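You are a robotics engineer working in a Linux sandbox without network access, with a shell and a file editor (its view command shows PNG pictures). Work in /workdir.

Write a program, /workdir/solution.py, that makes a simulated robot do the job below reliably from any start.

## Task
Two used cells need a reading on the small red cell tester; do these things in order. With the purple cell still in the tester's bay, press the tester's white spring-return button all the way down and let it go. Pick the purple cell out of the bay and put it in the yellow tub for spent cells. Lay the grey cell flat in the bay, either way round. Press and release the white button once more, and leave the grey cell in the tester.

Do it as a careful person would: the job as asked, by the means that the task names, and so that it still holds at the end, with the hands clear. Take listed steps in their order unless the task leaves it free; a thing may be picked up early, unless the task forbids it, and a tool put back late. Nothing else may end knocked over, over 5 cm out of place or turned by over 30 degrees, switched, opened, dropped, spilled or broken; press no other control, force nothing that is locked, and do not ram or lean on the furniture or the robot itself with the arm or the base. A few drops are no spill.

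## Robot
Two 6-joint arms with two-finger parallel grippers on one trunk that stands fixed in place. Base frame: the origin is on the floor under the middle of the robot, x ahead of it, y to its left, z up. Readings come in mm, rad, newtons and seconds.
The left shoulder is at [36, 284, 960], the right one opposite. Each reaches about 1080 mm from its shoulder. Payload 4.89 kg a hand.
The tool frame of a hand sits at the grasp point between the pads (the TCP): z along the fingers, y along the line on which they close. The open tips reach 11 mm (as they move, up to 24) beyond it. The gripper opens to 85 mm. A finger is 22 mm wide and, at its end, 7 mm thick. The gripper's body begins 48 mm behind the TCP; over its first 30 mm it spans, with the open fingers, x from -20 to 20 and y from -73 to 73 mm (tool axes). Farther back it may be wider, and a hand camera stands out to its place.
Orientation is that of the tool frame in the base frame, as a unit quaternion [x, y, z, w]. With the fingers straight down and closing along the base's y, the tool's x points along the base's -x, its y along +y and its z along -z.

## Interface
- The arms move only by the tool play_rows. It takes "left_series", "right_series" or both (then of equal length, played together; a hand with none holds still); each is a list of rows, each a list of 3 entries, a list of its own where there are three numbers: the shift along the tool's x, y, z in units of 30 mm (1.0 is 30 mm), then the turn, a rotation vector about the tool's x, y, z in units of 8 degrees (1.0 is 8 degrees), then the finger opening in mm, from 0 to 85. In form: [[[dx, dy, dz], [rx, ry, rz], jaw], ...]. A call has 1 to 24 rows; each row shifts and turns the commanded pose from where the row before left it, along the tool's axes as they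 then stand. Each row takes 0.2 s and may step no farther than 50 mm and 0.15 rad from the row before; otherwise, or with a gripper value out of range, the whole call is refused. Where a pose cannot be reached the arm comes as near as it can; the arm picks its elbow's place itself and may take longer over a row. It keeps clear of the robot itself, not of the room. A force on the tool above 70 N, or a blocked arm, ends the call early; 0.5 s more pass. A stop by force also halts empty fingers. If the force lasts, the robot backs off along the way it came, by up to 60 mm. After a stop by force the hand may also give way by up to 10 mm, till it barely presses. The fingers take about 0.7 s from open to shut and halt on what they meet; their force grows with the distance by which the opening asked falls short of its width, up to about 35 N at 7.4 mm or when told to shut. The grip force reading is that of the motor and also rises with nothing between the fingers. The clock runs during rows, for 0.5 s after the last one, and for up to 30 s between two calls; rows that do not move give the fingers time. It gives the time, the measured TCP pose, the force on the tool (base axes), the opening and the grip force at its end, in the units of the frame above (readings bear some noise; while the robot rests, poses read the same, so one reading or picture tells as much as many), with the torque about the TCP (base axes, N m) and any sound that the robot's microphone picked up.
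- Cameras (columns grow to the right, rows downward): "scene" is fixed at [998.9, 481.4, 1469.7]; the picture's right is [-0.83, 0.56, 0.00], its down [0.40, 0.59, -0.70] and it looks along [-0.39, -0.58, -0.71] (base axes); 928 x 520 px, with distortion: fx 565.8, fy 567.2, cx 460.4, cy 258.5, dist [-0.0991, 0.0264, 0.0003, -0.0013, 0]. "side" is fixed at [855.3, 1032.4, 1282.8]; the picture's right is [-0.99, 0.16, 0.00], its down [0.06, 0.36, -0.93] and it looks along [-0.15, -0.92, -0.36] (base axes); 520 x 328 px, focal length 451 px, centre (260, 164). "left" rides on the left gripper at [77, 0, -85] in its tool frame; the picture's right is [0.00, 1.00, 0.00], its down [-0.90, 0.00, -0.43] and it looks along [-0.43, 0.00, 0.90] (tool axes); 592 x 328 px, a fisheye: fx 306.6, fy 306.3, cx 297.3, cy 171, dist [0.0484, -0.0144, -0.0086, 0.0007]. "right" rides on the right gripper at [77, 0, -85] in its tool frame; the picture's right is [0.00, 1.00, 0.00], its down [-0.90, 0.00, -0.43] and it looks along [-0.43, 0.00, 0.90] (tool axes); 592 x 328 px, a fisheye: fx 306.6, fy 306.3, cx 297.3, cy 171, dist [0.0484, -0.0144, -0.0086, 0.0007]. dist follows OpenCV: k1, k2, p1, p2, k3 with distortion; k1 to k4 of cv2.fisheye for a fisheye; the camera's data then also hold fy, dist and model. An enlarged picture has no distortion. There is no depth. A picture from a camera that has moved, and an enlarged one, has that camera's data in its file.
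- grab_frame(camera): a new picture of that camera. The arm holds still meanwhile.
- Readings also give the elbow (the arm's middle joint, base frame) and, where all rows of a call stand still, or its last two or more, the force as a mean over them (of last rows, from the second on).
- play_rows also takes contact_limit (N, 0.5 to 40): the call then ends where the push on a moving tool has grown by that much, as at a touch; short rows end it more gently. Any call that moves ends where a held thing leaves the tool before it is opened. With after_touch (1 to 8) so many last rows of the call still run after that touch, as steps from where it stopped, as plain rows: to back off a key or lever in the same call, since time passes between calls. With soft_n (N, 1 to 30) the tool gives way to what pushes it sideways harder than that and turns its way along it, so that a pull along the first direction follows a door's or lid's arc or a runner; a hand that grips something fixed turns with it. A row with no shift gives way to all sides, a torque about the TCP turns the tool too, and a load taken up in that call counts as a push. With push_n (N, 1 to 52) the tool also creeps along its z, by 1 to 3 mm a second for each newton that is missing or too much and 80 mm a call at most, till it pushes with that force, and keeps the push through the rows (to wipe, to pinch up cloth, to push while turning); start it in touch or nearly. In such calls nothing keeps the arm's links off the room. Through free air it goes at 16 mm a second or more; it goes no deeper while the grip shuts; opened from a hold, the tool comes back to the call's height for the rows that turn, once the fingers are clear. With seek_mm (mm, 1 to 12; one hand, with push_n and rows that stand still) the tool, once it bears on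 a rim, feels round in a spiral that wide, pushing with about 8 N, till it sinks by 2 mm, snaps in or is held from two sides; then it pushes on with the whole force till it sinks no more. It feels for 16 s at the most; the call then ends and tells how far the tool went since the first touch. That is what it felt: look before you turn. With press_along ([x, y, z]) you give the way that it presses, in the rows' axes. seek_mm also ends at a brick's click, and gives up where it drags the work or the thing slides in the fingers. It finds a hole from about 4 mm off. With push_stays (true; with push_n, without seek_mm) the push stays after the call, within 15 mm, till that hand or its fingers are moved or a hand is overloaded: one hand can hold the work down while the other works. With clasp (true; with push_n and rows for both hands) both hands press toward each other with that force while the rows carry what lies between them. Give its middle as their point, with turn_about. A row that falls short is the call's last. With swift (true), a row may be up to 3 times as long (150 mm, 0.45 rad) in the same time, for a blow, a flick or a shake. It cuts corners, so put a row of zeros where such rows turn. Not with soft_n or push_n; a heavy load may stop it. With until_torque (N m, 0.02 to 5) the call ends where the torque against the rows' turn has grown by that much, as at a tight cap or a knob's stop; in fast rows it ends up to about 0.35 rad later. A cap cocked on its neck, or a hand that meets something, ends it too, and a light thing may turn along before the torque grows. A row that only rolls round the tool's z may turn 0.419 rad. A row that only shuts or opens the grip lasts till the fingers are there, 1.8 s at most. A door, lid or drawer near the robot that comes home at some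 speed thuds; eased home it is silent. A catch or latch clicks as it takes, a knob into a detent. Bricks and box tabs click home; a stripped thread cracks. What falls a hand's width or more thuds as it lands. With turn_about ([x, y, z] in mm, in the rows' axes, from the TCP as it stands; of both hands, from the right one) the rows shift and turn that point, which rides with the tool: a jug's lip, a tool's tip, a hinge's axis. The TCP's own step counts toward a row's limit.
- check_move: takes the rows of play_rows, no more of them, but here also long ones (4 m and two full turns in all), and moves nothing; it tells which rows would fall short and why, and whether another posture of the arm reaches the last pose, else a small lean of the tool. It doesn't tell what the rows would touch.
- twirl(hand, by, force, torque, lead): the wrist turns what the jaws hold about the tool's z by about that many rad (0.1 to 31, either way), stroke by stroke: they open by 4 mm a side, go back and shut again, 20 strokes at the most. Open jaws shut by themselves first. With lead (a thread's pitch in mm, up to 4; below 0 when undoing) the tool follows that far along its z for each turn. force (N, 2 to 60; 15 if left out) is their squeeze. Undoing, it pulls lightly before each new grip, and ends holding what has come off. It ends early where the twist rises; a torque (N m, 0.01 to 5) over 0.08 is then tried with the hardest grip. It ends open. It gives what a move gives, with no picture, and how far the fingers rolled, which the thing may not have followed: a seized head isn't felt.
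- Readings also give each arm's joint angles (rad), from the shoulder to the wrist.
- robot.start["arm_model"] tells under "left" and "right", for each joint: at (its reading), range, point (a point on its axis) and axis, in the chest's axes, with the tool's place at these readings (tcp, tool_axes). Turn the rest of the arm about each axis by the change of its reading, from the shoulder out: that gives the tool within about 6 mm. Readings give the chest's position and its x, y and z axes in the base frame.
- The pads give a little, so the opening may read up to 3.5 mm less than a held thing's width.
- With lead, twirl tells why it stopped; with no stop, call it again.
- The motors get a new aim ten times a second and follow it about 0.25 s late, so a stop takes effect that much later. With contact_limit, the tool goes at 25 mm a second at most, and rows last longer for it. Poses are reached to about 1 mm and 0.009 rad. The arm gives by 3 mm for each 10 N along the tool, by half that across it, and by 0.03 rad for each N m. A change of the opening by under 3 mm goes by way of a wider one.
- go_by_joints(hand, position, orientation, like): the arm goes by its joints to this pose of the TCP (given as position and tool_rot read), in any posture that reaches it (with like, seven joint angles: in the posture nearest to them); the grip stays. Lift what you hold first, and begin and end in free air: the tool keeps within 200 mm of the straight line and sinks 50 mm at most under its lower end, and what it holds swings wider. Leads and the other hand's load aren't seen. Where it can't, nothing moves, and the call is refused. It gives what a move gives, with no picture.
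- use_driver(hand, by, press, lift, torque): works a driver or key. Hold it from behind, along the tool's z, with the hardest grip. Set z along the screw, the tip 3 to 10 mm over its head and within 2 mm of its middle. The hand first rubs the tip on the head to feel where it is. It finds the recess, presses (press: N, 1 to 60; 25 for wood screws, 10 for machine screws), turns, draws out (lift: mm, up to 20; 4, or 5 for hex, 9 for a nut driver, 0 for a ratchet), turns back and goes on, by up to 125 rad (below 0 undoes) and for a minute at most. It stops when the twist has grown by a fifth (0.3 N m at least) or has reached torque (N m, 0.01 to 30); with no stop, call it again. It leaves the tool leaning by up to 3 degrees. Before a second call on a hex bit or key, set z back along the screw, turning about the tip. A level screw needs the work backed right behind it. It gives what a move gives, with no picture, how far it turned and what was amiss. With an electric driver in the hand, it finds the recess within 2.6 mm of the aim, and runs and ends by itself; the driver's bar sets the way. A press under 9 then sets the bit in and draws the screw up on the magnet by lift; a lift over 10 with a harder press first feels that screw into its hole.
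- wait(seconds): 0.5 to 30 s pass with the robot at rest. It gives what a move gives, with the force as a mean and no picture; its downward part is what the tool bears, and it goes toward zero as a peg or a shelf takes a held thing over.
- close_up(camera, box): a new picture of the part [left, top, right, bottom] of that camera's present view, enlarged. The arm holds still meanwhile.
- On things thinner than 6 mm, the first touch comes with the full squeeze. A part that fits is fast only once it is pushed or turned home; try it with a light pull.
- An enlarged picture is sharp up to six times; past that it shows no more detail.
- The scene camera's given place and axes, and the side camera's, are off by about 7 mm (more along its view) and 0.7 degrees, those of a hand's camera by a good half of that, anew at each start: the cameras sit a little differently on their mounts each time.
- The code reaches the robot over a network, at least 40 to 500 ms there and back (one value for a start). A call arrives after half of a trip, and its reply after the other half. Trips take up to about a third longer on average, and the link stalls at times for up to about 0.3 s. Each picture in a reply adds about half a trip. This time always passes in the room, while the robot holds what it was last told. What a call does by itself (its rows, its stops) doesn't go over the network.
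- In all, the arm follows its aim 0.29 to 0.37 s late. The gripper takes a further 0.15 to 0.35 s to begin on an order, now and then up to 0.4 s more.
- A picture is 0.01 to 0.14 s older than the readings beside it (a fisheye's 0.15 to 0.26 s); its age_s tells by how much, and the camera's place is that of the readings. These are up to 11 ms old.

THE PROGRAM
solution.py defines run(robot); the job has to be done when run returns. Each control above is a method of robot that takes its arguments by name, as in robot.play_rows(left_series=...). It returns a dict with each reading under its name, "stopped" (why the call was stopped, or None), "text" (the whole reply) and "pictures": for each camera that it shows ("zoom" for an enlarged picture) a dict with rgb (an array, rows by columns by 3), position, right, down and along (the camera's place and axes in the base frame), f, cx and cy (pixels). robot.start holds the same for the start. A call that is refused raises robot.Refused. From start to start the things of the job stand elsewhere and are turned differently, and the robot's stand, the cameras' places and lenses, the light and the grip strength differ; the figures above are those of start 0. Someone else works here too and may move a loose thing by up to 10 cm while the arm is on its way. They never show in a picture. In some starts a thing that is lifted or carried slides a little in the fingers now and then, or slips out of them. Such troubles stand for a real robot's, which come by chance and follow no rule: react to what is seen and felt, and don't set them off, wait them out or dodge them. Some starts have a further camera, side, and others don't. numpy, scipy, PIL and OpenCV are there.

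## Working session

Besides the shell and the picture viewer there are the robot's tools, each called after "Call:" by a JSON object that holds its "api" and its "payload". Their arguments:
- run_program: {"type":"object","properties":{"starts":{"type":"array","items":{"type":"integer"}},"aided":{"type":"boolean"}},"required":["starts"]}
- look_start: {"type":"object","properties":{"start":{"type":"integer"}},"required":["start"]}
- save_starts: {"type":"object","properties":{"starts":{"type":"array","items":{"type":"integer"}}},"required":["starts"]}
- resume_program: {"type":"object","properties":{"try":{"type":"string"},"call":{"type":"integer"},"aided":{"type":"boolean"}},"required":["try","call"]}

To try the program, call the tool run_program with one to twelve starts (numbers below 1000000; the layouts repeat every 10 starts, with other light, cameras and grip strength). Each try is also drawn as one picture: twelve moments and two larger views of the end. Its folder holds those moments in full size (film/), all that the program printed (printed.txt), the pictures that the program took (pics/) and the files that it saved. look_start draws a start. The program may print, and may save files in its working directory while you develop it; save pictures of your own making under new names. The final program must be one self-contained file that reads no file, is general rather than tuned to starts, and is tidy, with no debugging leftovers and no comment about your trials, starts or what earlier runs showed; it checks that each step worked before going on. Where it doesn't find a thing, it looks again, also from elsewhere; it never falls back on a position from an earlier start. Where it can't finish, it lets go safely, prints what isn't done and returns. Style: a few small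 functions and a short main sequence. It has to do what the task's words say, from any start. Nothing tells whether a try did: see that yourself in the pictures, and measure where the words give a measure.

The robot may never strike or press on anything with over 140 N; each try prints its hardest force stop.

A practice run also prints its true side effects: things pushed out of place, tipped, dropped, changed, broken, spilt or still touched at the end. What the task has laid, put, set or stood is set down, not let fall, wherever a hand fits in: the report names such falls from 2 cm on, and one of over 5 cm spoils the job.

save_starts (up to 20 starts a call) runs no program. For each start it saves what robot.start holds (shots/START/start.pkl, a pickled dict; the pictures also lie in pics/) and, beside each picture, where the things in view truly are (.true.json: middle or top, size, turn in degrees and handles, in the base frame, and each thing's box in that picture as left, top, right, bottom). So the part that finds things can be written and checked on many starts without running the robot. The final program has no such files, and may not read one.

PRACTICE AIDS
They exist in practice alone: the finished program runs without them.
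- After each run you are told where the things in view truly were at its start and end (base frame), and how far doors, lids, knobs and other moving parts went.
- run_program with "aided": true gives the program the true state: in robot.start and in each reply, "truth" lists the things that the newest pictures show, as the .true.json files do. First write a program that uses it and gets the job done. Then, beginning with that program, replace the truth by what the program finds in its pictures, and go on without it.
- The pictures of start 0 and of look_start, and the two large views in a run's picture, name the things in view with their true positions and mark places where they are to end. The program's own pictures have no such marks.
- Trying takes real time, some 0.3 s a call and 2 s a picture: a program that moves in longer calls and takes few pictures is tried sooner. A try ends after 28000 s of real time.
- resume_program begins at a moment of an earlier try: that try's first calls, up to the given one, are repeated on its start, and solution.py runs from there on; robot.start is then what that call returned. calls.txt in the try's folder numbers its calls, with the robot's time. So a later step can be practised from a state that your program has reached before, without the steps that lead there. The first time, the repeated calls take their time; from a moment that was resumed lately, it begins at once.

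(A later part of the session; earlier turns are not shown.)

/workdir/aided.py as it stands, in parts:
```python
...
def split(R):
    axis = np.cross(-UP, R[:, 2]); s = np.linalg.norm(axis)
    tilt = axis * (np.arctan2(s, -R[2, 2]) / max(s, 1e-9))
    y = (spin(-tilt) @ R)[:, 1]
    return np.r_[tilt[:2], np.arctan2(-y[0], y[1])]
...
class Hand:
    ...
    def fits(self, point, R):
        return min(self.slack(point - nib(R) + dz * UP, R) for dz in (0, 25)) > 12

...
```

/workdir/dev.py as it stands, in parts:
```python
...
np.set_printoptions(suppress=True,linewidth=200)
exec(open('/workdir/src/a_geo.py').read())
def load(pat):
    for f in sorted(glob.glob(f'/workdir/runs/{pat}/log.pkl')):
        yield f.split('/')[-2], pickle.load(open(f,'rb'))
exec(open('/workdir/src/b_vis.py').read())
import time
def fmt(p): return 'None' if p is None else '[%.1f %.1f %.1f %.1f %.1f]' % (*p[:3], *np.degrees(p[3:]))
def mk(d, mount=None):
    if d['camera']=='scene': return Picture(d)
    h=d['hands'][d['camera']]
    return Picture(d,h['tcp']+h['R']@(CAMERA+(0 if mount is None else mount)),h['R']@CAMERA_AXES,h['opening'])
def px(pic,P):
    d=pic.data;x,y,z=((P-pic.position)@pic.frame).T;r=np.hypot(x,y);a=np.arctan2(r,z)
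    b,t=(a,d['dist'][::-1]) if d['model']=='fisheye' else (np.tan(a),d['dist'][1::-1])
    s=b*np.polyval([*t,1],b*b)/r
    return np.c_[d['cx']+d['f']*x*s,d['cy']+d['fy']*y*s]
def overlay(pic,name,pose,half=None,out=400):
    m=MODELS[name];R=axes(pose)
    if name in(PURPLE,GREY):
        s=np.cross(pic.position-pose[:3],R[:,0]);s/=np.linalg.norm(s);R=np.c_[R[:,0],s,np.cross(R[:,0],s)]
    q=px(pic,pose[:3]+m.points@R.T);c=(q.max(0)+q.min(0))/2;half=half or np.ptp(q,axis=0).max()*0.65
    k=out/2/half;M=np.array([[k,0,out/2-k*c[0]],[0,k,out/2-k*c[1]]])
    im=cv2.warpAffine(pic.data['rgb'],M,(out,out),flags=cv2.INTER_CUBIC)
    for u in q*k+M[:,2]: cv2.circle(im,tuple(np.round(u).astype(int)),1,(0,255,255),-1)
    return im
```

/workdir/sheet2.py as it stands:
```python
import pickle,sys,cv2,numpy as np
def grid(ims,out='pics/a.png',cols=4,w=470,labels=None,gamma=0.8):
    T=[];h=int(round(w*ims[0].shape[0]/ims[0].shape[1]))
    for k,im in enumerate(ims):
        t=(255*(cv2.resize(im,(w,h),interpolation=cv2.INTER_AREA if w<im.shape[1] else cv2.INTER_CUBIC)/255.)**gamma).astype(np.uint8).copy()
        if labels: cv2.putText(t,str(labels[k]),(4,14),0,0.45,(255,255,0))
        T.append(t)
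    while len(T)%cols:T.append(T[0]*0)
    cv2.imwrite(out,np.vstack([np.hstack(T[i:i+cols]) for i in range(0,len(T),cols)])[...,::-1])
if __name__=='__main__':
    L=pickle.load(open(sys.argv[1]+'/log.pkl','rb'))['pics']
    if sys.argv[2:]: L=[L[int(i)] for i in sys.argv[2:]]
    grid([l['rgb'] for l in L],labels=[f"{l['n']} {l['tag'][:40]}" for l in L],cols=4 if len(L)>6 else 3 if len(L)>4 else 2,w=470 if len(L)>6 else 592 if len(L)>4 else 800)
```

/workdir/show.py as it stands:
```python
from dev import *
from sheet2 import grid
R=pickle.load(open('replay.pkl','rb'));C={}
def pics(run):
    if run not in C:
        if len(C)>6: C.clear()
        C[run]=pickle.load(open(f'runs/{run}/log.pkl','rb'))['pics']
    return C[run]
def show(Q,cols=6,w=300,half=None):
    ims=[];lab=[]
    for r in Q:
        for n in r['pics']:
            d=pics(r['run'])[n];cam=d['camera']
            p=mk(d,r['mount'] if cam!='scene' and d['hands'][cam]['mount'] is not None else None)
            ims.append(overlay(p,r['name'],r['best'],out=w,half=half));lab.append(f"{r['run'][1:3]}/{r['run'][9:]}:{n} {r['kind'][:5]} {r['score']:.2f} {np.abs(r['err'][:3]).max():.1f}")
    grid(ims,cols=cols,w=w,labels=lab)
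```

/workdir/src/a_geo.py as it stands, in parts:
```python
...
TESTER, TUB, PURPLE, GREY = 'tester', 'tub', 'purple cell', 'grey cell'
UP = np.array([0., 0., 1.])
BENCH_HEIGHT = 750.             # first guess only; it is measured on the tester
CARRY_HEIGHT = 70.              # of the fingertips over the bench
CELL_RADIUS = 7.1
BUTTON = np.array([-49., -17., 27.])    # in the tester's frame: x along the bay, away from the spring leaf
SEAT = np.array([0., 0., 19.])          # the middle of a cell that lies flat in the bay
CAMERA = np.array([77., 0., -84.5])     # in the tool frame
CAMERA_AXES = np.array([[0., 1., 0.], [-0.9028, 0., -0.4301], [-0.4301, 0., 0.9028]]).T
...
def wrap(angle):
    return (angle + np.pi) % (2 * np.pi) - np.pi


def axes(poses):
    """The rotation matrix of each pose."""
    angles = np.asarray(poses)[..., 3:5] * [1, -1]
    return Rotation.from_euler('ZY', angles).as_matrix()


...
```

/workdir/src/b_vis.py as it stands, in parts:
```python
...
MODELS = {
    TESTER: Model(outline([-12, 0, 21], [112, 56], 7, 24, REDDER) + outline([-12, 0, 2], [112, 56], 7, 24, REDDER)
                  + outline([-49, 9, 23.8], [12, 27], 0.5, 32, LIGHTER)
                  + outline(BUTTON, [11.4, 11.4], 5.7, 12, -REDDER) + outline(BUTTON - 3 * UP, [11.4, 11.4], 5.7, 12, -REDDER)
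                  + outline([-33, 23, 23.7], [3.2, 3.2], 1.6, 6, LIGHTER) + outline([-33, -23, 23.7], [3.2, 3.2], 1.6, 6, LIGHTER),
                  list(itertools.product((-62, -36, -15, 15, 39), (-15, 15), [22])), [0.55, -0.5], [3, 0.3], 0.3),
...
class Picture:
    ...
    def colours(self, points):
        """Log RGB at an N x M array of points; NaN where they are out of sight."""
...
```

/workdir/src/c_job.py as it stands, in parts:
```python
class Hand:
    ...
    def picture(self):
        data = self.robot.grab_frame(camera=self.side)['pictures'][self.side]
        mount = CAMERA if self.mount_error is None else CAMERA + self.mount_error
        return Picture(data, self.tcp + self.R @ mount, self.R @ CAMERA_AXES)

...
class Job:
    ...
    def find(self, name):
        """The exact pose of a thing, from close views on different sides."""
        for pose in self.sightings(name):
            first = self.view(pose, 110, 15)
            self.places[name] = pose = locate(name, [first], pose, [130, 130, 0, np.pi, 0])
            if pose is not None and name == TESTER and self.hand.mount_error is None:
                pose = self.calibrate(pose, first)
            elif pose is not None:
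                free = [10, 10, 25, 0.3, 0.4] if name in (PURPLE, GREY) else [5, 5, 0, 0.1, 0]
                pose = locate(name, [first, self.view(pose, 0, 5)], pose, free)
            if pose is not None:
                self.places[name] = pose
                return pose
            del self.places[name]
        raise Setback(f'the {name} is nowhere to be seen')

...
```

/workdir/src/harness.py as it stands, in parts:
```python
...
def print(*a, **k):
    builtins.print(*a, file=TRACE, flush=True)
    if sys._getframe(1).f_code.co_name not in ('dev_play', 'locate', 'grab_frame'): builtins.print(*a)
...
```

View /workdir/pics/a.png

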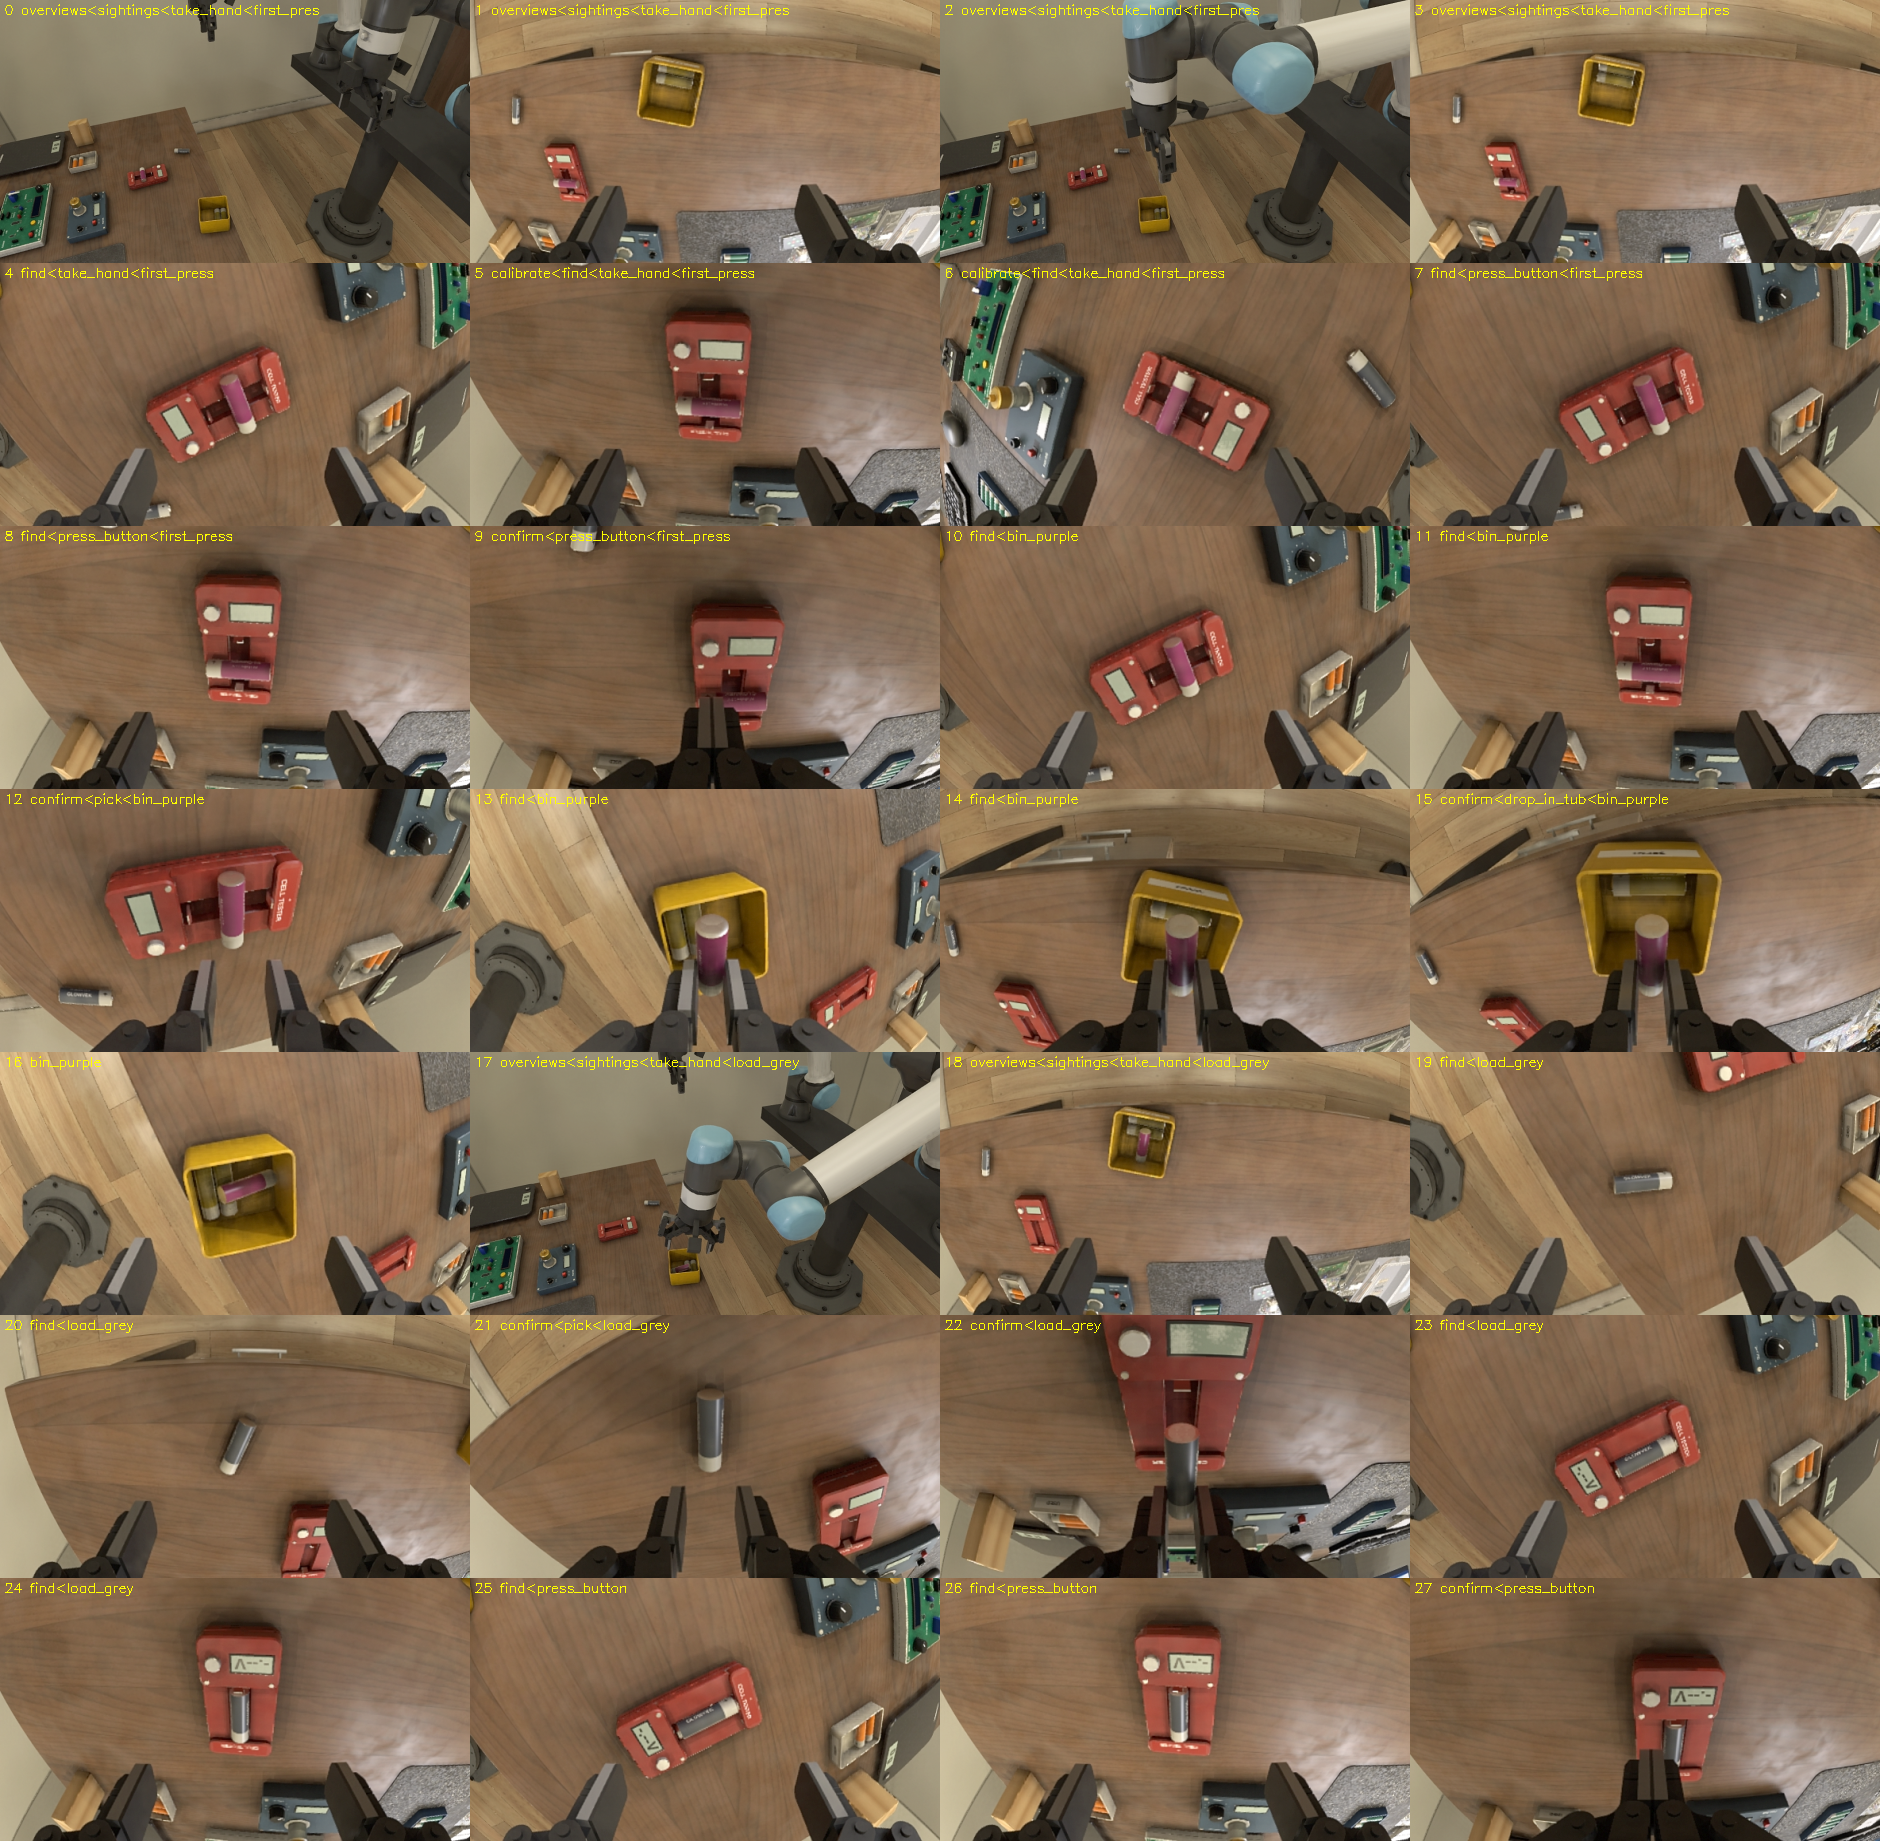

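```bash
cd /workdir; cat > stats.py <<'E'
from dev import *
import json
NAMES = {'cell tester bay': TESTER, 'used purple alkaline cell': PURPLE, 'used grey alkaline cell': GREY, 'spent cell tub': TUB}
def true_poses(things):
    out = {}
    for t in things or []:
        n = NAMES.get(t['name'])
        if n in (TESTER, TUB) and 'top' in t:
            out[n] = np.array([*t['top'][:2], t['top'][2] - (12 if n == TESTER else 2), wrap(np.radians(t['yaw'] + (90 if n == TESTER else 0))), 0.])
        elif n in (PURPLE, GREY):
            out[n] = np.array([*t['centre'], np.radians(t['yaw']), 0.])
    return out
if __name__=='__main__':
  f=sorted(glob.glob('shots/0/pics/*scene*true.json'))[0];print(open(f).read()[:1500])
  for s in range(10):
    f=sorted(glob.glob(f'shots/{s}/pics/*scene*true.json'))[0];T=json.load(open(f));T=T if isinstance(T,list) else list(T.values())[0]
    print(s,{k:fmt(v) for k,v in true_poses(T).items()})
E
python3 stats.py; python3 -c "import scipy,cv2,numpy;print(scipy.__version__,cv2.__version__,numpy.__version__)"
```

```text
{"time_s": 0.0, "things": [{"name": "cell tester test button", "centre": [863.0, -67.0, 773.0], "handles": [[863.0, -67.0, 777.0]], "moves": "slides", "axis": [0.0, 0.0, -1.0], "now": -0.0, "shut_open": [0.0, 2.0], "box": [329, 322, 337, 329]}, {"name": "used purple alkaline cell", "centre": [912.0, -50.0, 776.0], "size": [50.0, 14.0, 14.0], "yaw": -90.0, "tilt": 0, "foot_top_z": [768.0, 783.0], "box": [298, 333, 320, 361]}, {"name": "spent cell tub", "top": [784.0, 186.0, 752.0], "size": [68.0, 68.0], "yaw": 108.0}, {"name": "used grey alkaline cell", "centre": [832.0, -333.0, 757.0], "size": [50.0, 14.0, 14.0], "yaw": 126.0, "tilt": 0, "foot_top_z": [750.0, 764.0], "box": [276, 224, 303, 237]}, {"name": "cell tester bay",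 "top": [912.0, -50.0, 762.0], "size": [16.0, 52.0], "yaw": -90.0}, {"name": "spent cell tub", "centre": [784.0, 186.0, 775.0], "size": [74.0, 74.0, 50.0], "yaw": 108.0, "tilt": 0, "foot_top_z": [750.0, 800.0], "box": [428, 383, 503, 465]}, {"name": "spent alkaline cell", "centre": [793.0, 189.0, 759.0], "size": [50.0, 14.0, 14.0], "yaw": 108.0, "tilt": 0, "foot_top_z": [752.0, 766.0], "box": [445, 419, 479, 447]}, {"name": "spent alkaline cell", "centre": [808.0, 194.0, 759.0], "size": [50.0, 14.0, 14.0], "yaw": 108.0, "tilt": 0, "foot_top_z": [752.0, 766.0], "box": [442, 427, 470, 447]}]}
0 {}
1 {}
2 {}
3 {}
4 {}
5 {}
6 {}
7 {}
8 {}
9 {}
1.16.1 4.12.0 2.3.5
```

```bash
cd /workdir; cat > truth.py <<'E'
from dev import *
import json
NAMES = {'cell tester bay': TESTER, 'used purple alkaline cell': PURPLE, 'used grey alkaline cell': GREY, 'spent cell tub': TUB}
def true_poses(things):
    out = {}
    for t in things or []:
        n = NAMES.get(t['name'])
        if n in (TESTER, TUB) and 'top' in t:
            out[n] = np.array([*t['top'][:2], t['top'][2] - (12 if n == TESTER else 2), wrap(np.radians(t['yaw'] + (90 if n == TESTER else 0))), 0.])
        elif n in (PURPLE, GREY):
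            out[n] = np.array([*t['centre'], np.radians(t['yaw']), 0.])
    return out
def shot(s,cam='scene'):
    st=pickle.load(open(f'shots/{s}/start.pkl','rb'));d=st['pictures'][cam];d['camera']=cam
    d['truth']=true_poses(json.load(open(glob.glob(f'shots/{s}/pics/*{cam}*true.json')[0]))['things'])
    return d
E
cat > stats.py <<'E'
from truth import *
for s in range(10): print(s,{k:fmt(v) for k,v in shot(s)['truth'].items()})
R=pickle.load(open('replay.pkl','rb'));from show import pics
S={}
for r in R:
    if r['kind'] not in('fine','confirm','over','wide') or np.abs(r['err'][:2]).max()>4: continue
    for n in r['pics']:
        d=pics(r['run'])[n];cam=d['camera']
        p=mk(d,r['mount'] if d['hands'][cam]['mount'] is not None else None)
        pose=r['best'];Rr=axes(pose);m=MODELS[r['name']]
        if r['name'] in(PURPLE,GREY):
            s=np.cross(p.position-pose[:3],Rr[:,0]);s/=np.linalg.norm(s);Rr=np.c_[Rr[:,0],s,np.cross(Rr[:,0],s)]
        med=np.nanmedian(p.tones,axis=(0,1))
        for tag,loc in (('body',m.patch),('cap',np.array([[x,y,6] for x in(16,20) for y in(-3,0,3)])),('out',np.array([[x,y,0] for x in(-16,0,16) for y in(-12,12)]))):
            if tag!='body' and r['name'] in(TESTER,TUB):continue
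            c=p.colours((pose[:3]+loc@Rr.T)[None])[0]
            S.setdefault((r['name'],tag),[]).extend(np.c_[c[:,0]-c[:,1],c[:,1]-med[1],c[:,2]-c[:,1]])
        S.setdefault(('median',''),[]).append([med[0]-med[1],med[1],med[2]-med[1]])
for k,v in S.items():
    v=np.array(v);print(k,len(v));print(np.nanpercentile(v,[1,10,50,90,99],axis=0).T.round(2))
E
python3 stats.py
```

```text
0 {'purple cell': '[912.0 -50.0 776.0 -90.0 0.0]', 'tub': '[784.0 186.0 750.0 108.0 0.0]', 'grey cell': '[832.0 -333.0 757.0 126.0 0.0]', 'tester': '[912.0 -50.0 750.0 0.0 0.0]'}
1 {'purple cell': '[912.0 -50.0 776.0 -90.0 0.0]', 'tub': '[922.0 250.0 750.0 -95.0 0.0]', 'grey cell': '[926.0 -378.0 757.0 -30.0 0.0]', 'tester': '[912.0 -50.0 750.0 0.0 0.0]'}
2 {'purple cell': '[912.0 -50.0 776.0 -90.0 0.0]', 'tub': '[779.0 -67.0 750.0 -167.0 0.0]', 'grey cell': '[917.0 -236.0 757.0 111.0 0.0]', 'tester': '[912.0 -50.0 750.0 0.0 0.0]'}
3 {'purple cell': '[962.0 0.0 776.0 -90.0 0.0]', 'tub': '[805.0 203.0 750.0 -103.0 0.0]', 'grey cell': '[829.0 -83.0 757.0 -21.0 0.0]', 'tester': '[962.0 0.0 750.0 0.0 0.0]'}
4 {'purple cell': '[962.0 0.0 776.0 -90.0 0.0]', 'tub': '[904.0 363.0 750.0 129.0 0.0]', 'grey cell': '[1009.0 -180.0 757.0 28.0 0.0]', 'tester': '[962.0 0.0 750.0 0.0 0.0]'}
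5 {'purple cell': '[962.0 0.0 776.0 -90.0 0.0]', 'tub': '[797.0 115.0 750.0 -113.0 0.0]', 'grey cell': '[996.0 -306.0 757.0 -29.0 0.0]', 'tester': '[962.0 0.0 750.0 0.0 0.0]'}
6 {'purple cell': '[912.0 50.0 776.0 -90.0 0.0]', 'tub': '[818.0 426.0 750.0 34.0 0.0]', 'grey cell': '[769.0 -37.0 757.0 21.0 0.0]', 'tester': '[912.0 50.0 750.0 0.0 0.0]'}
7 {'purple cell': '[962.0 50.0 776.0 -90.0 0.0]', 'tub': '[918.0 274.0 750.0 -161.0 0.0]', 'grey cell': '[835.0 -155.0 757.0 -74.0 0.0]', 'tester': '[962.0 50.0 750.0 0.0 0.0]'}
8 {'purple cell': '[962.0 0.0 776.0 -90.0 0.0]', 'tub': '[993.0 367.0 751.0 -61.0 0.0]', 'grey cell': '[832.0 -253.0 757.0 138.0 0.0]', 'tester': '[962.0 0.0 750.0 0.0 0.0]'}
9 {'purple cell': '[912.0 0.0 776.0 -90.0 0.0]', 'tub': '[903.0 230.0 750.0 -3.0 0.0]', 'grey cell': '[982.0 -323.0 757.0 -19.0 0.0]', 'tester': '[912.0 0.0 750.0 0.0 0.0]'}
('tester', 'body') 1490
[[ 0.6   0.69  0.77  0.88  0.99]
 [-0.64 -0.4  -0.21 -0.06  0.06]
 [-0.38 -0.3  -0.24 -0.19 -0.15]]
('median', '') 377
[[ 0.21  0.25  0.29  0.32  0.35]
 [ 4.1   4.29  4.42  4.57  4.69]
 [-0.43 -0.38 -0.35 -0.32 -0.31]]
('purple cell', 'body') 792
[[ 0.31  0.5   0.72  0.85  0.93]
 [-1.13 -0.63 -0.26  0.09  0.5 ]
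 [-0.03  0.1   0.2   0.33  0.42]]
('purple cell', 'cap') 528
[[ 0.01  0.03  0.07  0.12  0.21]
 [ 0.04  0.43  0.76  0.9   1.  ]
 [-0.32 -0.28 -0.21 -0.16 -0.07]]
('purple cell', 'out') 528
[[ 0.29  0.63  0.79  0.98  1.2 ]
 [-1.99 -1.62 -0.63 -0.21  0.12]
 [-0.4  -0.36 -0.26 -0.17 -0.02]]
('grey cell', 'body') 1224
[[-0.04 -0.02  0.03  0.1   0.19]
 [-0.95 -0.58 -0.15  0.16  0.57]
 [-0.26 -0.17 -0.12 -0.05  0.02]]
('grey cell', 'cap') 816
[[ 0.01  0.03  0.06  0.11  0.16]
 [ 0.18  0.35  0.69  0.89  1.03]
 [-0.28 -0.26 -0.21 -0.16 -0.08]]
('grey cell', 'out') 816
[[ 0.17  0.22  0.29  0.78  0.87]
 [-0.78 -0.57 -0.31 -0.15 -0.01]
 [-0.44 -0.4  -0.31 -0.21 -0.16]]
('tub', 'body') 24
[[ 0.28  0.31  0.37  0.48  0.49]
 [-1.11 -0.61 -0.27  0.02  0.17]
 [-1.88 -1.73 -1.38 -1.06 -0.88]]
```

```bash
cd /workdir; cp src/b_vis.py src/b_vis_old.txt; cat > src/b_vis.py <<'E'
# Colour contrasts, as weights on a difference of log RGB.
REDDER = np.array([2.5, -2.5, 0.])
YELLOWER = np.array([0.6, 1.0, -1.6])
PURPLER = np.array([1.0, -4.0, 3.0])
GREYER = np.array([-4.5, 0.5, 3.5])
LIGHTER = np.array([0., 1.0, 1.0])
NEAR_SIDE, FAR_SIDE = 1, -1


def outline(centre, size, corner, count, contrast, side=0):
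    """Edges round a level, rounded rectangle. An edge is a point, its outward normal, the contrast
    of inside against outside, and the side of the thing (seen from the camera) on which it shows."""
    angles = (np.arange(count) + 0.5) * 2 * np.pi / count
    rays = np.c_[np.cos(angles), np.sin(angles)]
    points = rays / np.abs(rays).max(axis=1, keepdims=True) * size / 2
    cores = np.clip(points, corner - np.array(size) / 2, np.array(size) / 2 - corner)
    normals = (points - cores) / np.linalg.norm(points - cores, axis=1, keepdims=True)
    return [np.r_[centre + np.r_[core + corner * normal, 0], normal, 0, contrast, side]
            for core, normal in zip(cores, normals)]


def cell_edges(body):
    """The edges of a cell along x, with its light cap ahead and z towards the camera."""
    sides = [np.r_[x, way * CELL_RADIUS, 0, 0, way, 0, body if x < 12 else LIGHTER, 0]
             for x in np.r_[np.linspace(-22, 9, 9), 16, 21] for way in (-1, 1)]
    rings = [np.r_[x, CELL_RADIUS * np.sin(angle), CELL_RADIUS * np.cos(angle), way, 0, 0, contrast, 0]
             for x, way, contrast in ((-24.5, -1, body), (12.5, -1, LIGHTER), (12.5, -1, -body), (24., 1, LIGHTER))
             for angle in np.linspace(-0.9, 0.9, 6)]
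    return sides + rings


def tester_edges():
    case = (outline([-12, 0, 21], [112, 56], 7, 32, REDDER, FAR_SIDE)
            + outline([-12, 0, 2], [112, 56], 7, 32, REDDER, NEAR_SIDE))
    button = (outline(BUTTON, [11.4, 11.4], 5.7, 16, -REDDER, FAR_SIDE)
              + outline(BUTTON - 3 * UP, [11.4, 11.4], 5.7, 16, -REDDER, NEAR_SIDE))
    display = outline([-49, 9, 23.8], [12, 27], 0.5, 24, LIGHTER)
    screws = [edge for y in (-23, 23) for edge in outline([-33, y, 23.7], [3.2, 3.2], 1.6, 6, LIGHTER)]
    return case + button + display + screws


def tub_edges():
    return (outline([0, 0, 50], [74, 74], 6, 48, YELLOWER, FAR_SIDE)
            + outline([0, 0, 1], [74, 74], 6, 48, YELLOWER, NEAR_SIDE))


class Look:
    """How a thing looks: its edges, and spots on it with bounds for log(R/G), log(B/G) and lightness."""

    def __init__(self, edges, spots, low, high):
        self.points, self.normals, self.contrasts, self.sides = np.split(np.float32(edges), [3, 6, 9], axis=1)
        self.spots = np.float32(list(itertools.product(*spots)))
        self.low, self.high = low, high

    def tinted(self, colours):
        tint = colours @ np.float32([[1, 0, 0], [-1, -1, 1], [0, 1, 0]])
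        return ((tint > self.low) & (tint < self.high)).all(axis=-1)


CELL_SPOTS = (-18, -6, 6), (-4, 0, 4), [6]
LOOKS = {
    TESTER: Look(tester_edges(), [(-62, -36, -15, 15, 39), (-15, 15), [22]], [0.5, -0.55, -9], [3, 0.3, 9]),
    TUB: Look(tub_edges(), [(-28, 0, 28), (-28, 0, 28), [40]], [0, -4, -9], [0.6, -0.7, 9]),
    PURPLE: Look(cell_edges(PURPLER), CELL_SPOTS, [0.25, -0.05, -9], [2, 1, 9]),
    GREY: Look(cell_edges(GREYER), CELL_SPOTS, [-0.2, -0.26, -9], [0.18, 0.2, 0.35]),
}


class Picture:
    """A camera's picture, in which points of the room can be looked up."""

    def __init__(self, data, position=None, frame=None):
        self.data = data
        self.position = np.array(data['position']) if position is None else position
        self.frame = np.array([data['right'], data['down'], data['along']]).T if frame is None else frame
        self.tones = np.log(cv2.GaussianBlur(np.float32(data['rgb']), (0, 0), 0.7) + 8)
        self.tones -= np.median(self.tones[..., 1])

    def hide_fingers(self, opening, holding):
        aside = np.abs(np.arange(self.tones.shape[1]) - self.data['cx'])
        self.tones[215:, aside > opening - 10] = np.nan
        self.tones[145:, aside < 22 * holding] = np.nan

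    def colours(self, points):
        """Log RGB at an N x M array of points; NaN where they are out of sight."""
        data, lens = self.data, self.data['dist']
        x, y, z = np.moveaxis(np.float32(points - self.position) @ np.float32(self.frame), -1, 0)
        radius = np.hypot(x, y) + 1e-6
        angle = np.minimum(np.arctan2(radius, z), 1.2)
        bent, terms = (angle, lens[::-1]) if data['model'] == 'fisheye' else (np.tan(angle), lens[1::-1])
        scale = bent * np.polyval(np.float32([*terms, 1]), bent ** 2) / radius
        columns, rows = np.float32([data['cx'] + data['f'] * x * scale, data['cy'] + data['fy'] * y * scale])
        return cv2.remap(self.tones, columns, rows, cv2.INTER_LINEAR, borderValue=[np.nan] * 3)

    def place(self, name, poses, local):
        """A thing's points in the room, for each pose. A cell is rolled so that it faces the camera."""
        R = axes(poses)
        if name in CELLS:
            side = np.cross(self.position - poses[:, :3], R[:, :, 0])
            side /= np.linalg.norm(side, axis=1, keepdims=True)
            R = np.stack([R[:, :, 0], side, np.cross(R[:, :, 0], side)], axis=2)
        return poses[:, None, :3] + local @ R.transpose(0, 2, 1)

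    def colour_fit(self, name, poses):
        colours = self.colours(self.place(name, poses, LOOKS[name].spots))
        seen = np.maximum(np.isfinite(colours[..., 0]).sum(axis=1), colours.shape[1] / 2)
        return np.minimum(1.5 * LOOKS[name].tinted(colours).sum(axis=1) / seen, 1)

    def fit(self, name, poses, gap):
        """How well each pose fits (up to 1), comparing the colours this far to both sides of each edge."""
        look = LOOKS[name]
        gap = max(gap, 1.2 * np.linalg.norm(poses[0, :3] - self.position) / self.data['f'])
        inner, outer = (self.place(name, poses, look.points + way * look.normals) for way in (-gap, gap))
        shown = ((outer - inner) * (self.position - inner)).sum(axis=2) * look.sides.T >= 0
        edges = np.tanh(((self.colours(inner) - self.colours(outer)) * look.contrasts).sum(axis=2))
        seen = np.maximum((shown & np.isfinite(edges)).sum(axis=1), 0.7 * shown.sum(axis=1))
        return np.nansum(edges * shown, axis=1) / seen * self.colour_fit(name, poses)


def locate(name, pictures, guess, spread):
    """The pose within guess +- spread that fits the pictures best, by a narrowing random search; None if none fits."""
    random, spread = np.random.default_rng(0), np.array(spread, float)
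    batches = guess + spread * random.uniform(-1, 1, (1 + int(spread[0] * spread[1] / 2000), 10000, 5))
    colour = np.concatenate([pictures[0].colour_fit(name, batch) for batch in batches])
    poses = batches.reshape(-1, 5)[np.argsort(-colour)[:4000]]
    for gap in np.geomspace(5, 0.8, 16):
        scores = np.mean([picture.fit(name, poses, gap) for picture in pictures], axis=0)
        best = poses[np.argsort(-scores)[:int(10 * gap) + 12]]
        first, second, third = best[random.integers(len(best), size=(3, 600))]
        jitter = random.normal(size=(600, 5)) * [1, 1, 1, 0.03, 0.03] * gap ** 2 / 6
        mixed = (second - third) * random.choice([0, 0.6], size=(600, 1))
        poses = np.clip(np.r_[best, first + mixed + jitter], guess - spread, guess + spread)
    return best[0] if scores.max() > LEAST_FIT else None


E
python3 - <<'E'
import re
p='/workdir/src/a_geo.py';s=open(p).read()
s=s.replace("UP = np.array","CELLS = PURPLE, GREY\nUP = np.array").replace("CELL_RADIUS = 7.1\n","CELL_RADIUS = 7.1\nLEAST_FIT = 0.3\n")
open(p,'w').write(s)
p='/workdir/dev.py';s=open(p).read()
s=s.replace("exec(open('/workdir/src/b_vis.py').read())","""import os
_src=open('/workdir/src/b_vis.py').read().replace("    return best[0] if scores","    locate.score = scores.max(); locate.best = best[0]\\n    return best[0] if scores")
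for _a in os.environ.get('SUB','').split(';'):
    if _a:
        _x,_y=_a.split('=>'); assert _x in _src,_x; _src=_src.replace(_x,_y)
exec(_src)""")
s=s.replace("    return Picture(d,h['tcp']+h['R']@(CAMERA+(0 if mount is None else mount)),h['R']@CAMERA_AXES,h['opening'])","    p=Picture(d,h['tcp']+h['R']@(CAMERA+(0 if mount is None else mount)),h['R']@CAMERA_AXES);p.hide_fingers(h['opening'],h['holding']);return p")
s=s.replace("MODELS","LOOKS")
s=s.replace("    q=px(pic,pose[:3]+m.points@R.T);","    P=pose[:3]+m.points@R.T;P=P[((m.normals@R.T)*(pic.position-P)).sum(1)*m.sides[:,0]>=0]\n    q=px(pic,P);")
open(p,'w').write(s)
E
cat > replay.py <<'E'
from dev import *
from multiprocessing import Pool
from scipy.linalg import block_diag
WEIGHT=float(os.environ.get('W',0.3))
def calib(pics, guess):
    poses=[];sc=[]
    for p in pics:
        locate(TESTER,[p],guess,[25,25,25,.1,0]);poses.append(locate.best);sc.append(locate.score)
    A=np.vstack([np.c_[np.eye(3),-p.frame@CAMERA_AXES.T] for p in pics]);b=np.concatenate([q[:3] for q in poses])
    W=block_diag(*[np.diag([1,1,WEIGHT])@p.frame.T for p in pics])
    A,b=W@A,W@b
    x0=np.linalg.lstsq(A,b,rcond=None)[0]
    A=np.r_[A,[[0,0,30,0,0,0]]];b=np.r_[b,30*750]
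    x=np.linalg.lstsq(A,b,rcond=None)[0]
    return x0,x,np.abs(A@x-b).max(),poses,min(sc)
def one(f):
    L=pickle.load(open(f,'rb'));name=f.split('/')[-2];out=[];mount={}
    cal=[c for c in L['calls'] if c['tag'].startswith('calibrate')]
    for i in range(0,len(cal)-2,3):
        ds=[L['pics'][c['pics'][0]] for c in cal[i:i+3]];t=cal[i]['truth']
        x0,x,res,poses,sc=calib([mk(d) for d in ds],t);mount[ds[0]['camera']]=x[3:]
        for k,y,s in(('calib0',x0,sc),('calib',x,res)):
            out.append(dict(run=name,kind=k,name=TESTER,err=np.r_[y[:3]-t[:3],np.degrees(np.mean([q[3] for q in poses])-t[3])],score=s,mount=x[3:],pics=[d['n'] for d in ds]))
    if CAL_ONLY: return out
    for c in L['calls']:
        if c['tag'].startswith('calibrate') or not any(c['spread']):continue
        ds=[L['pics'][i] for i in c['pics']];cam=ds[0]['camera']
        if cam=='scene' or (ONLY and c['name'] not in ONLY): continue
        pics=[mk(d,mount.get(cam) if d['hands'][cam]['mount'] is not None else None) for d in ds]
        sp=np.array(c['spread'],float);g=c['guess'].copy()
        kind='confirm' if sp[0]<3 else 'fine' if sp[0]<30 else 'wide' if sp[0]<200 else 'over'
        if KINDS and kind not in KINDS: continue
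        if c['name'] in CELLS:
            g[4]=0
            if sp[0]>100: g[2]=770;sp[2]=13
            if kind=='fine':
                sp[:3]=20;g[:3]+=np.random.default_rng(c['pics'][0]).uniform(-10,10,3)
                if np.linalg.norm(np.cross(c['truth'][:3]-pics[0].position,pics[0].frame[:,2]))>50: continue
        t0=time.time();locate(c['name'],pics,g,sp);t=c['truth'];b=locate.best;t0=time.time()-t0
        if ds[0]['hands'][cam]['holding']: kind+='H'
        inside=t is not None and np.all(np.abs(t[:2]-g[:2])<=sp[:2]+1)
        err=np.full(4,np.nan)
        if t is not None:
            per=np.pi/2 if c['name']==TUB else 2*np.pi
            err=np.r_[b[:3]-t[:3],np.degrees((b[3]-t[3]+per/2)%per-per/2)]
            if c['name'] in CELLS: err[:3]=err[:3]@axes(np.r_[t[:4],0])
        out.append(dict(run=name,kind=kind if inside else kind+'-absent',name=c['name'],err=err,score=locate.score,pics=c['pics'],best=b,mount=mount.get(cam),truth=t,time=t0))
    return out
CAL_ONLY='cal' in sys.argv; ONLY=[n for n in (TESTER,TUB,PURPLE,GREY) if n.split()[0] in sys.argv]
KINDS=[k for k in('confirm','fine','wide','over') if k in sys.argv]
def report(R):
    for key in sorted({(r['name'],r['kind']) for r in R}):
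        Q=[r for r in R if (r['name'],r['kind'])==key];E=np.array([r['err'] for r in Q]);S=np.array([r['score'] for r in Q])
        if 'absent' in key[1]: print(f'{key[0]:11s} {key[1]:14s} n={len(Q):3d} score max {S.max():.2f}');continue
        print(f'{key[0]:11s} {key[1]:14s} n={len(Q):3d} score {S.min():.2f} {np.median(S):.2f} {S.max():.2f} mean',E.mean(0).round(1),'sd',E.std(0).round(1),'max',np.abs(E).max(0).round(1),'t %.1f'%np.mean([r.get('time',0) for r in Q]))
if __name__=='__main__':
    files=sorted(sum([glob.glob(f'/workdir/runs/{p}/log.pkl') for p in sys.argv[1].split(',')],[]))
    R=sum(Pool(2).map(one,files,1),[]);pickle.dump(R,open('replay.pkl','wb'))
    report(R)
E
export OMP_NUM_THREADS=1; time python3 replay.py '012*,013*,014*'
```

```text
grey cell   confirm        n= 21 score 0.59 0.74 0.81 mean [ 0.5 -0.1 -0.7 -0.1] sd [1.3 0.2 0.9 0.4] max [2.3 0.7 1.5 0.8] t 0.2
grey cell   confirm-absent n=  2 score max 0.00
grey cell   fine           n= 36 score 0.61 0.71 0.80 mean [-0.3  0.   0.6  0.1] sd [0.3 0.4 0.4 0.6] max [0.8 0.9 1.9 1.3] t 0.4
grey cell   over           n= 15 score 0.37 0.59 0.81 mean [ 7.9 98.9 14.7 -1. ] sd [107.2 321.3   9.1  62.7] max [214.8 623.6  26.  169.3] t 1.6
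grey cell   wide           n= 39 score 0.29 0.71 0.85 mean [-0.  -0.7  5.  -4.1] sd [ 4.7  3.7  4.9 23.7] max [ 27.9  14.6  26.  149.8] t 0.4
purple cell confirm        n= 22 score 0.42 0.57 0.81 mean [ 0.4  0.1 -1.2  0.1] sd [1.8 0.4 0.4 0.7] max [2.5 0.7 1.5 1.7] t 0.2
purple cell fine           n= 21 score 0.55 0.59 0.69 mean [-0.1  0.1  0.   0.3] sd [0.4 0.5 0.5 1.2] max [0.9 1.  1.2 2.4] t 0.4
purple cell wide           n= 22 score 0.49 0.62 0.76 mean [ 1.5  0.1 -2.2  0.1] sd [1.4 0.5 2.3 1.2] max [3.4 1.4 5.1 1.9] t 0.4
tester      calib          n= 23 score 0.15 0.33 0.51 mean [ 0.4 -0.2  0.  -0.1] sd [0.2 0.2 0.  0.2] max [0.7 0.6 0.  0.5] t 0.0
tester      calib0         n= 23 score 0.68 0.72 0.76 mean [ 0.2 -0.1  0.6 -0.1] sd [0.5 0.3 1.3 0.2] max [1.6 0.9 3.5 0.5] t 0.0
tester      confirm        n= 32 score 0.73 0.79 0.84 mean [ 1.1 -0.1 -0.9  0. ] sd [0.4 0.6 0.4 0.4] max [1.6 1.6 1.5 0.9] t 0.5
tester      confirmH       n= 16 score 0.76 0.81 0.84 mean [ 1.8  0.  -0.6 -0.3] sd [0.5 0.4 0.6 0.4] max [2.5 0.9 1.5 0.9] t 0.5
tester      fine           n= 32 score 0.68 0.74 0.77 mean [ 0.4 -0.2  0.  -0.1] sd [0.3 0.2 0.  0.3] max [1.3 0.7 0.  0.8] t 0.9
tester      over           n= 15 score 0.66 0.72 0.81 mean [-0.6  3.8  0.   0.6] sd [1.9 4.2 0.  0.3] max [ 3.5 10.7  0.   1.2] t 1.8
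tester      wide           n= 55 score 0.55 0.71 0.76 mean [ 0.4 -0.2  0.  -0.2] sd [1.6 1.5 0.  0.4] max [5.5 4.8 0.  1.1] t 0.7
tub         confirmH       n= 16 score 0.55 0.60 0.70 mean [ 0.7 -0.2 -1.3  0.1] sd [0.8 1.  0.4 0.7] max [2.2 1.9 1.5 1.7] t 0.4
tub         fineH          n= 16 score 0.40 0.50 0.58 mean [-0.4 -0.7  0.  -0.1] sd [0.6 0.4 0.  1.2] max [1.6 1.4 0.  2.3] t 0.7
tub         over           n= 16 score 0.47 0.60 0.73 mean [-1.6  1.4 -0.1 -0.2] sd [2.6 3.4 0.3 3.1] max [5.8 8.3 1.  5.9] t 1.6
tub         wideH          n= 16 score 0.44 0.57 0.68 mean [-1.7 -0.7  0.  -0.9] sd [1.  1.  0.  0.8] max [2.6 2.5 0.  2.5] t 0.6
real	2m29.090s
user	4m32.320s
sys	0m6.728s
```

```bash
cd /workdir; python3 - <<'E'
from show import *
Q=[r for r in R if r['name']==GREY and r['kind'] in('over','wide') and (np.abs(r['err'][:2]).max()>12 or abs(r['err'][3])>20 or r['score']<0.55)]
for r in Q: print(r['run'],r['pics'],r['kind'],'%.2f'%r['score'],fmt(r['best']),fmt(r['truth']))
show(Q,cols=6,w=300,half=45)
E
```

```text
013_start41 [18] over 0.39 [1097.4 243.1 757.1 -63.2 0.0] [926.0 -378.0 757.0 -30.0 0.0]
013_start44 [23] over 0.43 [1079.7 144.5 783.0 -141.3 0.0] [1009.0 -180.0 757.0 28.0 0.0]
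013_start47 [18] over 0.59 [826.5 -118.8 782.7 -73.9 0.0] [835.0 -155.0 757.0 -74.0 0.0]
013_start48 [21] over 0.42 [1065.4 146.8 769.4 95.3 0.0] [832.0 -253.0 757.0 138.0 0.0]
013_start49 [18] over 0.50 [1069.9 305.9 782.9 -56.9 0.0] [982.0 -323.0 757.0 -19.0 0.0]
014_start41 [18] over 0.37 [1098.2 226.7 783.0 94.7 0.0] [926.0 -378.0 757.0 -30.0 0.0]
014_start41 [25] wide 0.29 [1011.0 -314.3 783.0 -172.8 0.0] [991.0 -290.0 757.0 -23.0 127.0]
014_start42 [18] over 0.68 [905.0 -238.9 774.0 110.3 0.0] [917.0 -236.0 757.0 111.0 0.0]
014_start44 [18] over 0.42 [1078.4 142.4 757.3 91.5 0.0] [1009.0 -180.0 757.0 28.0 0.0]
014_start48 [21] over 0.39 [1078.7 144.7 782.9 -141.8 0.0] [832.0 -253.0 757.0 138.0 0.0]
```

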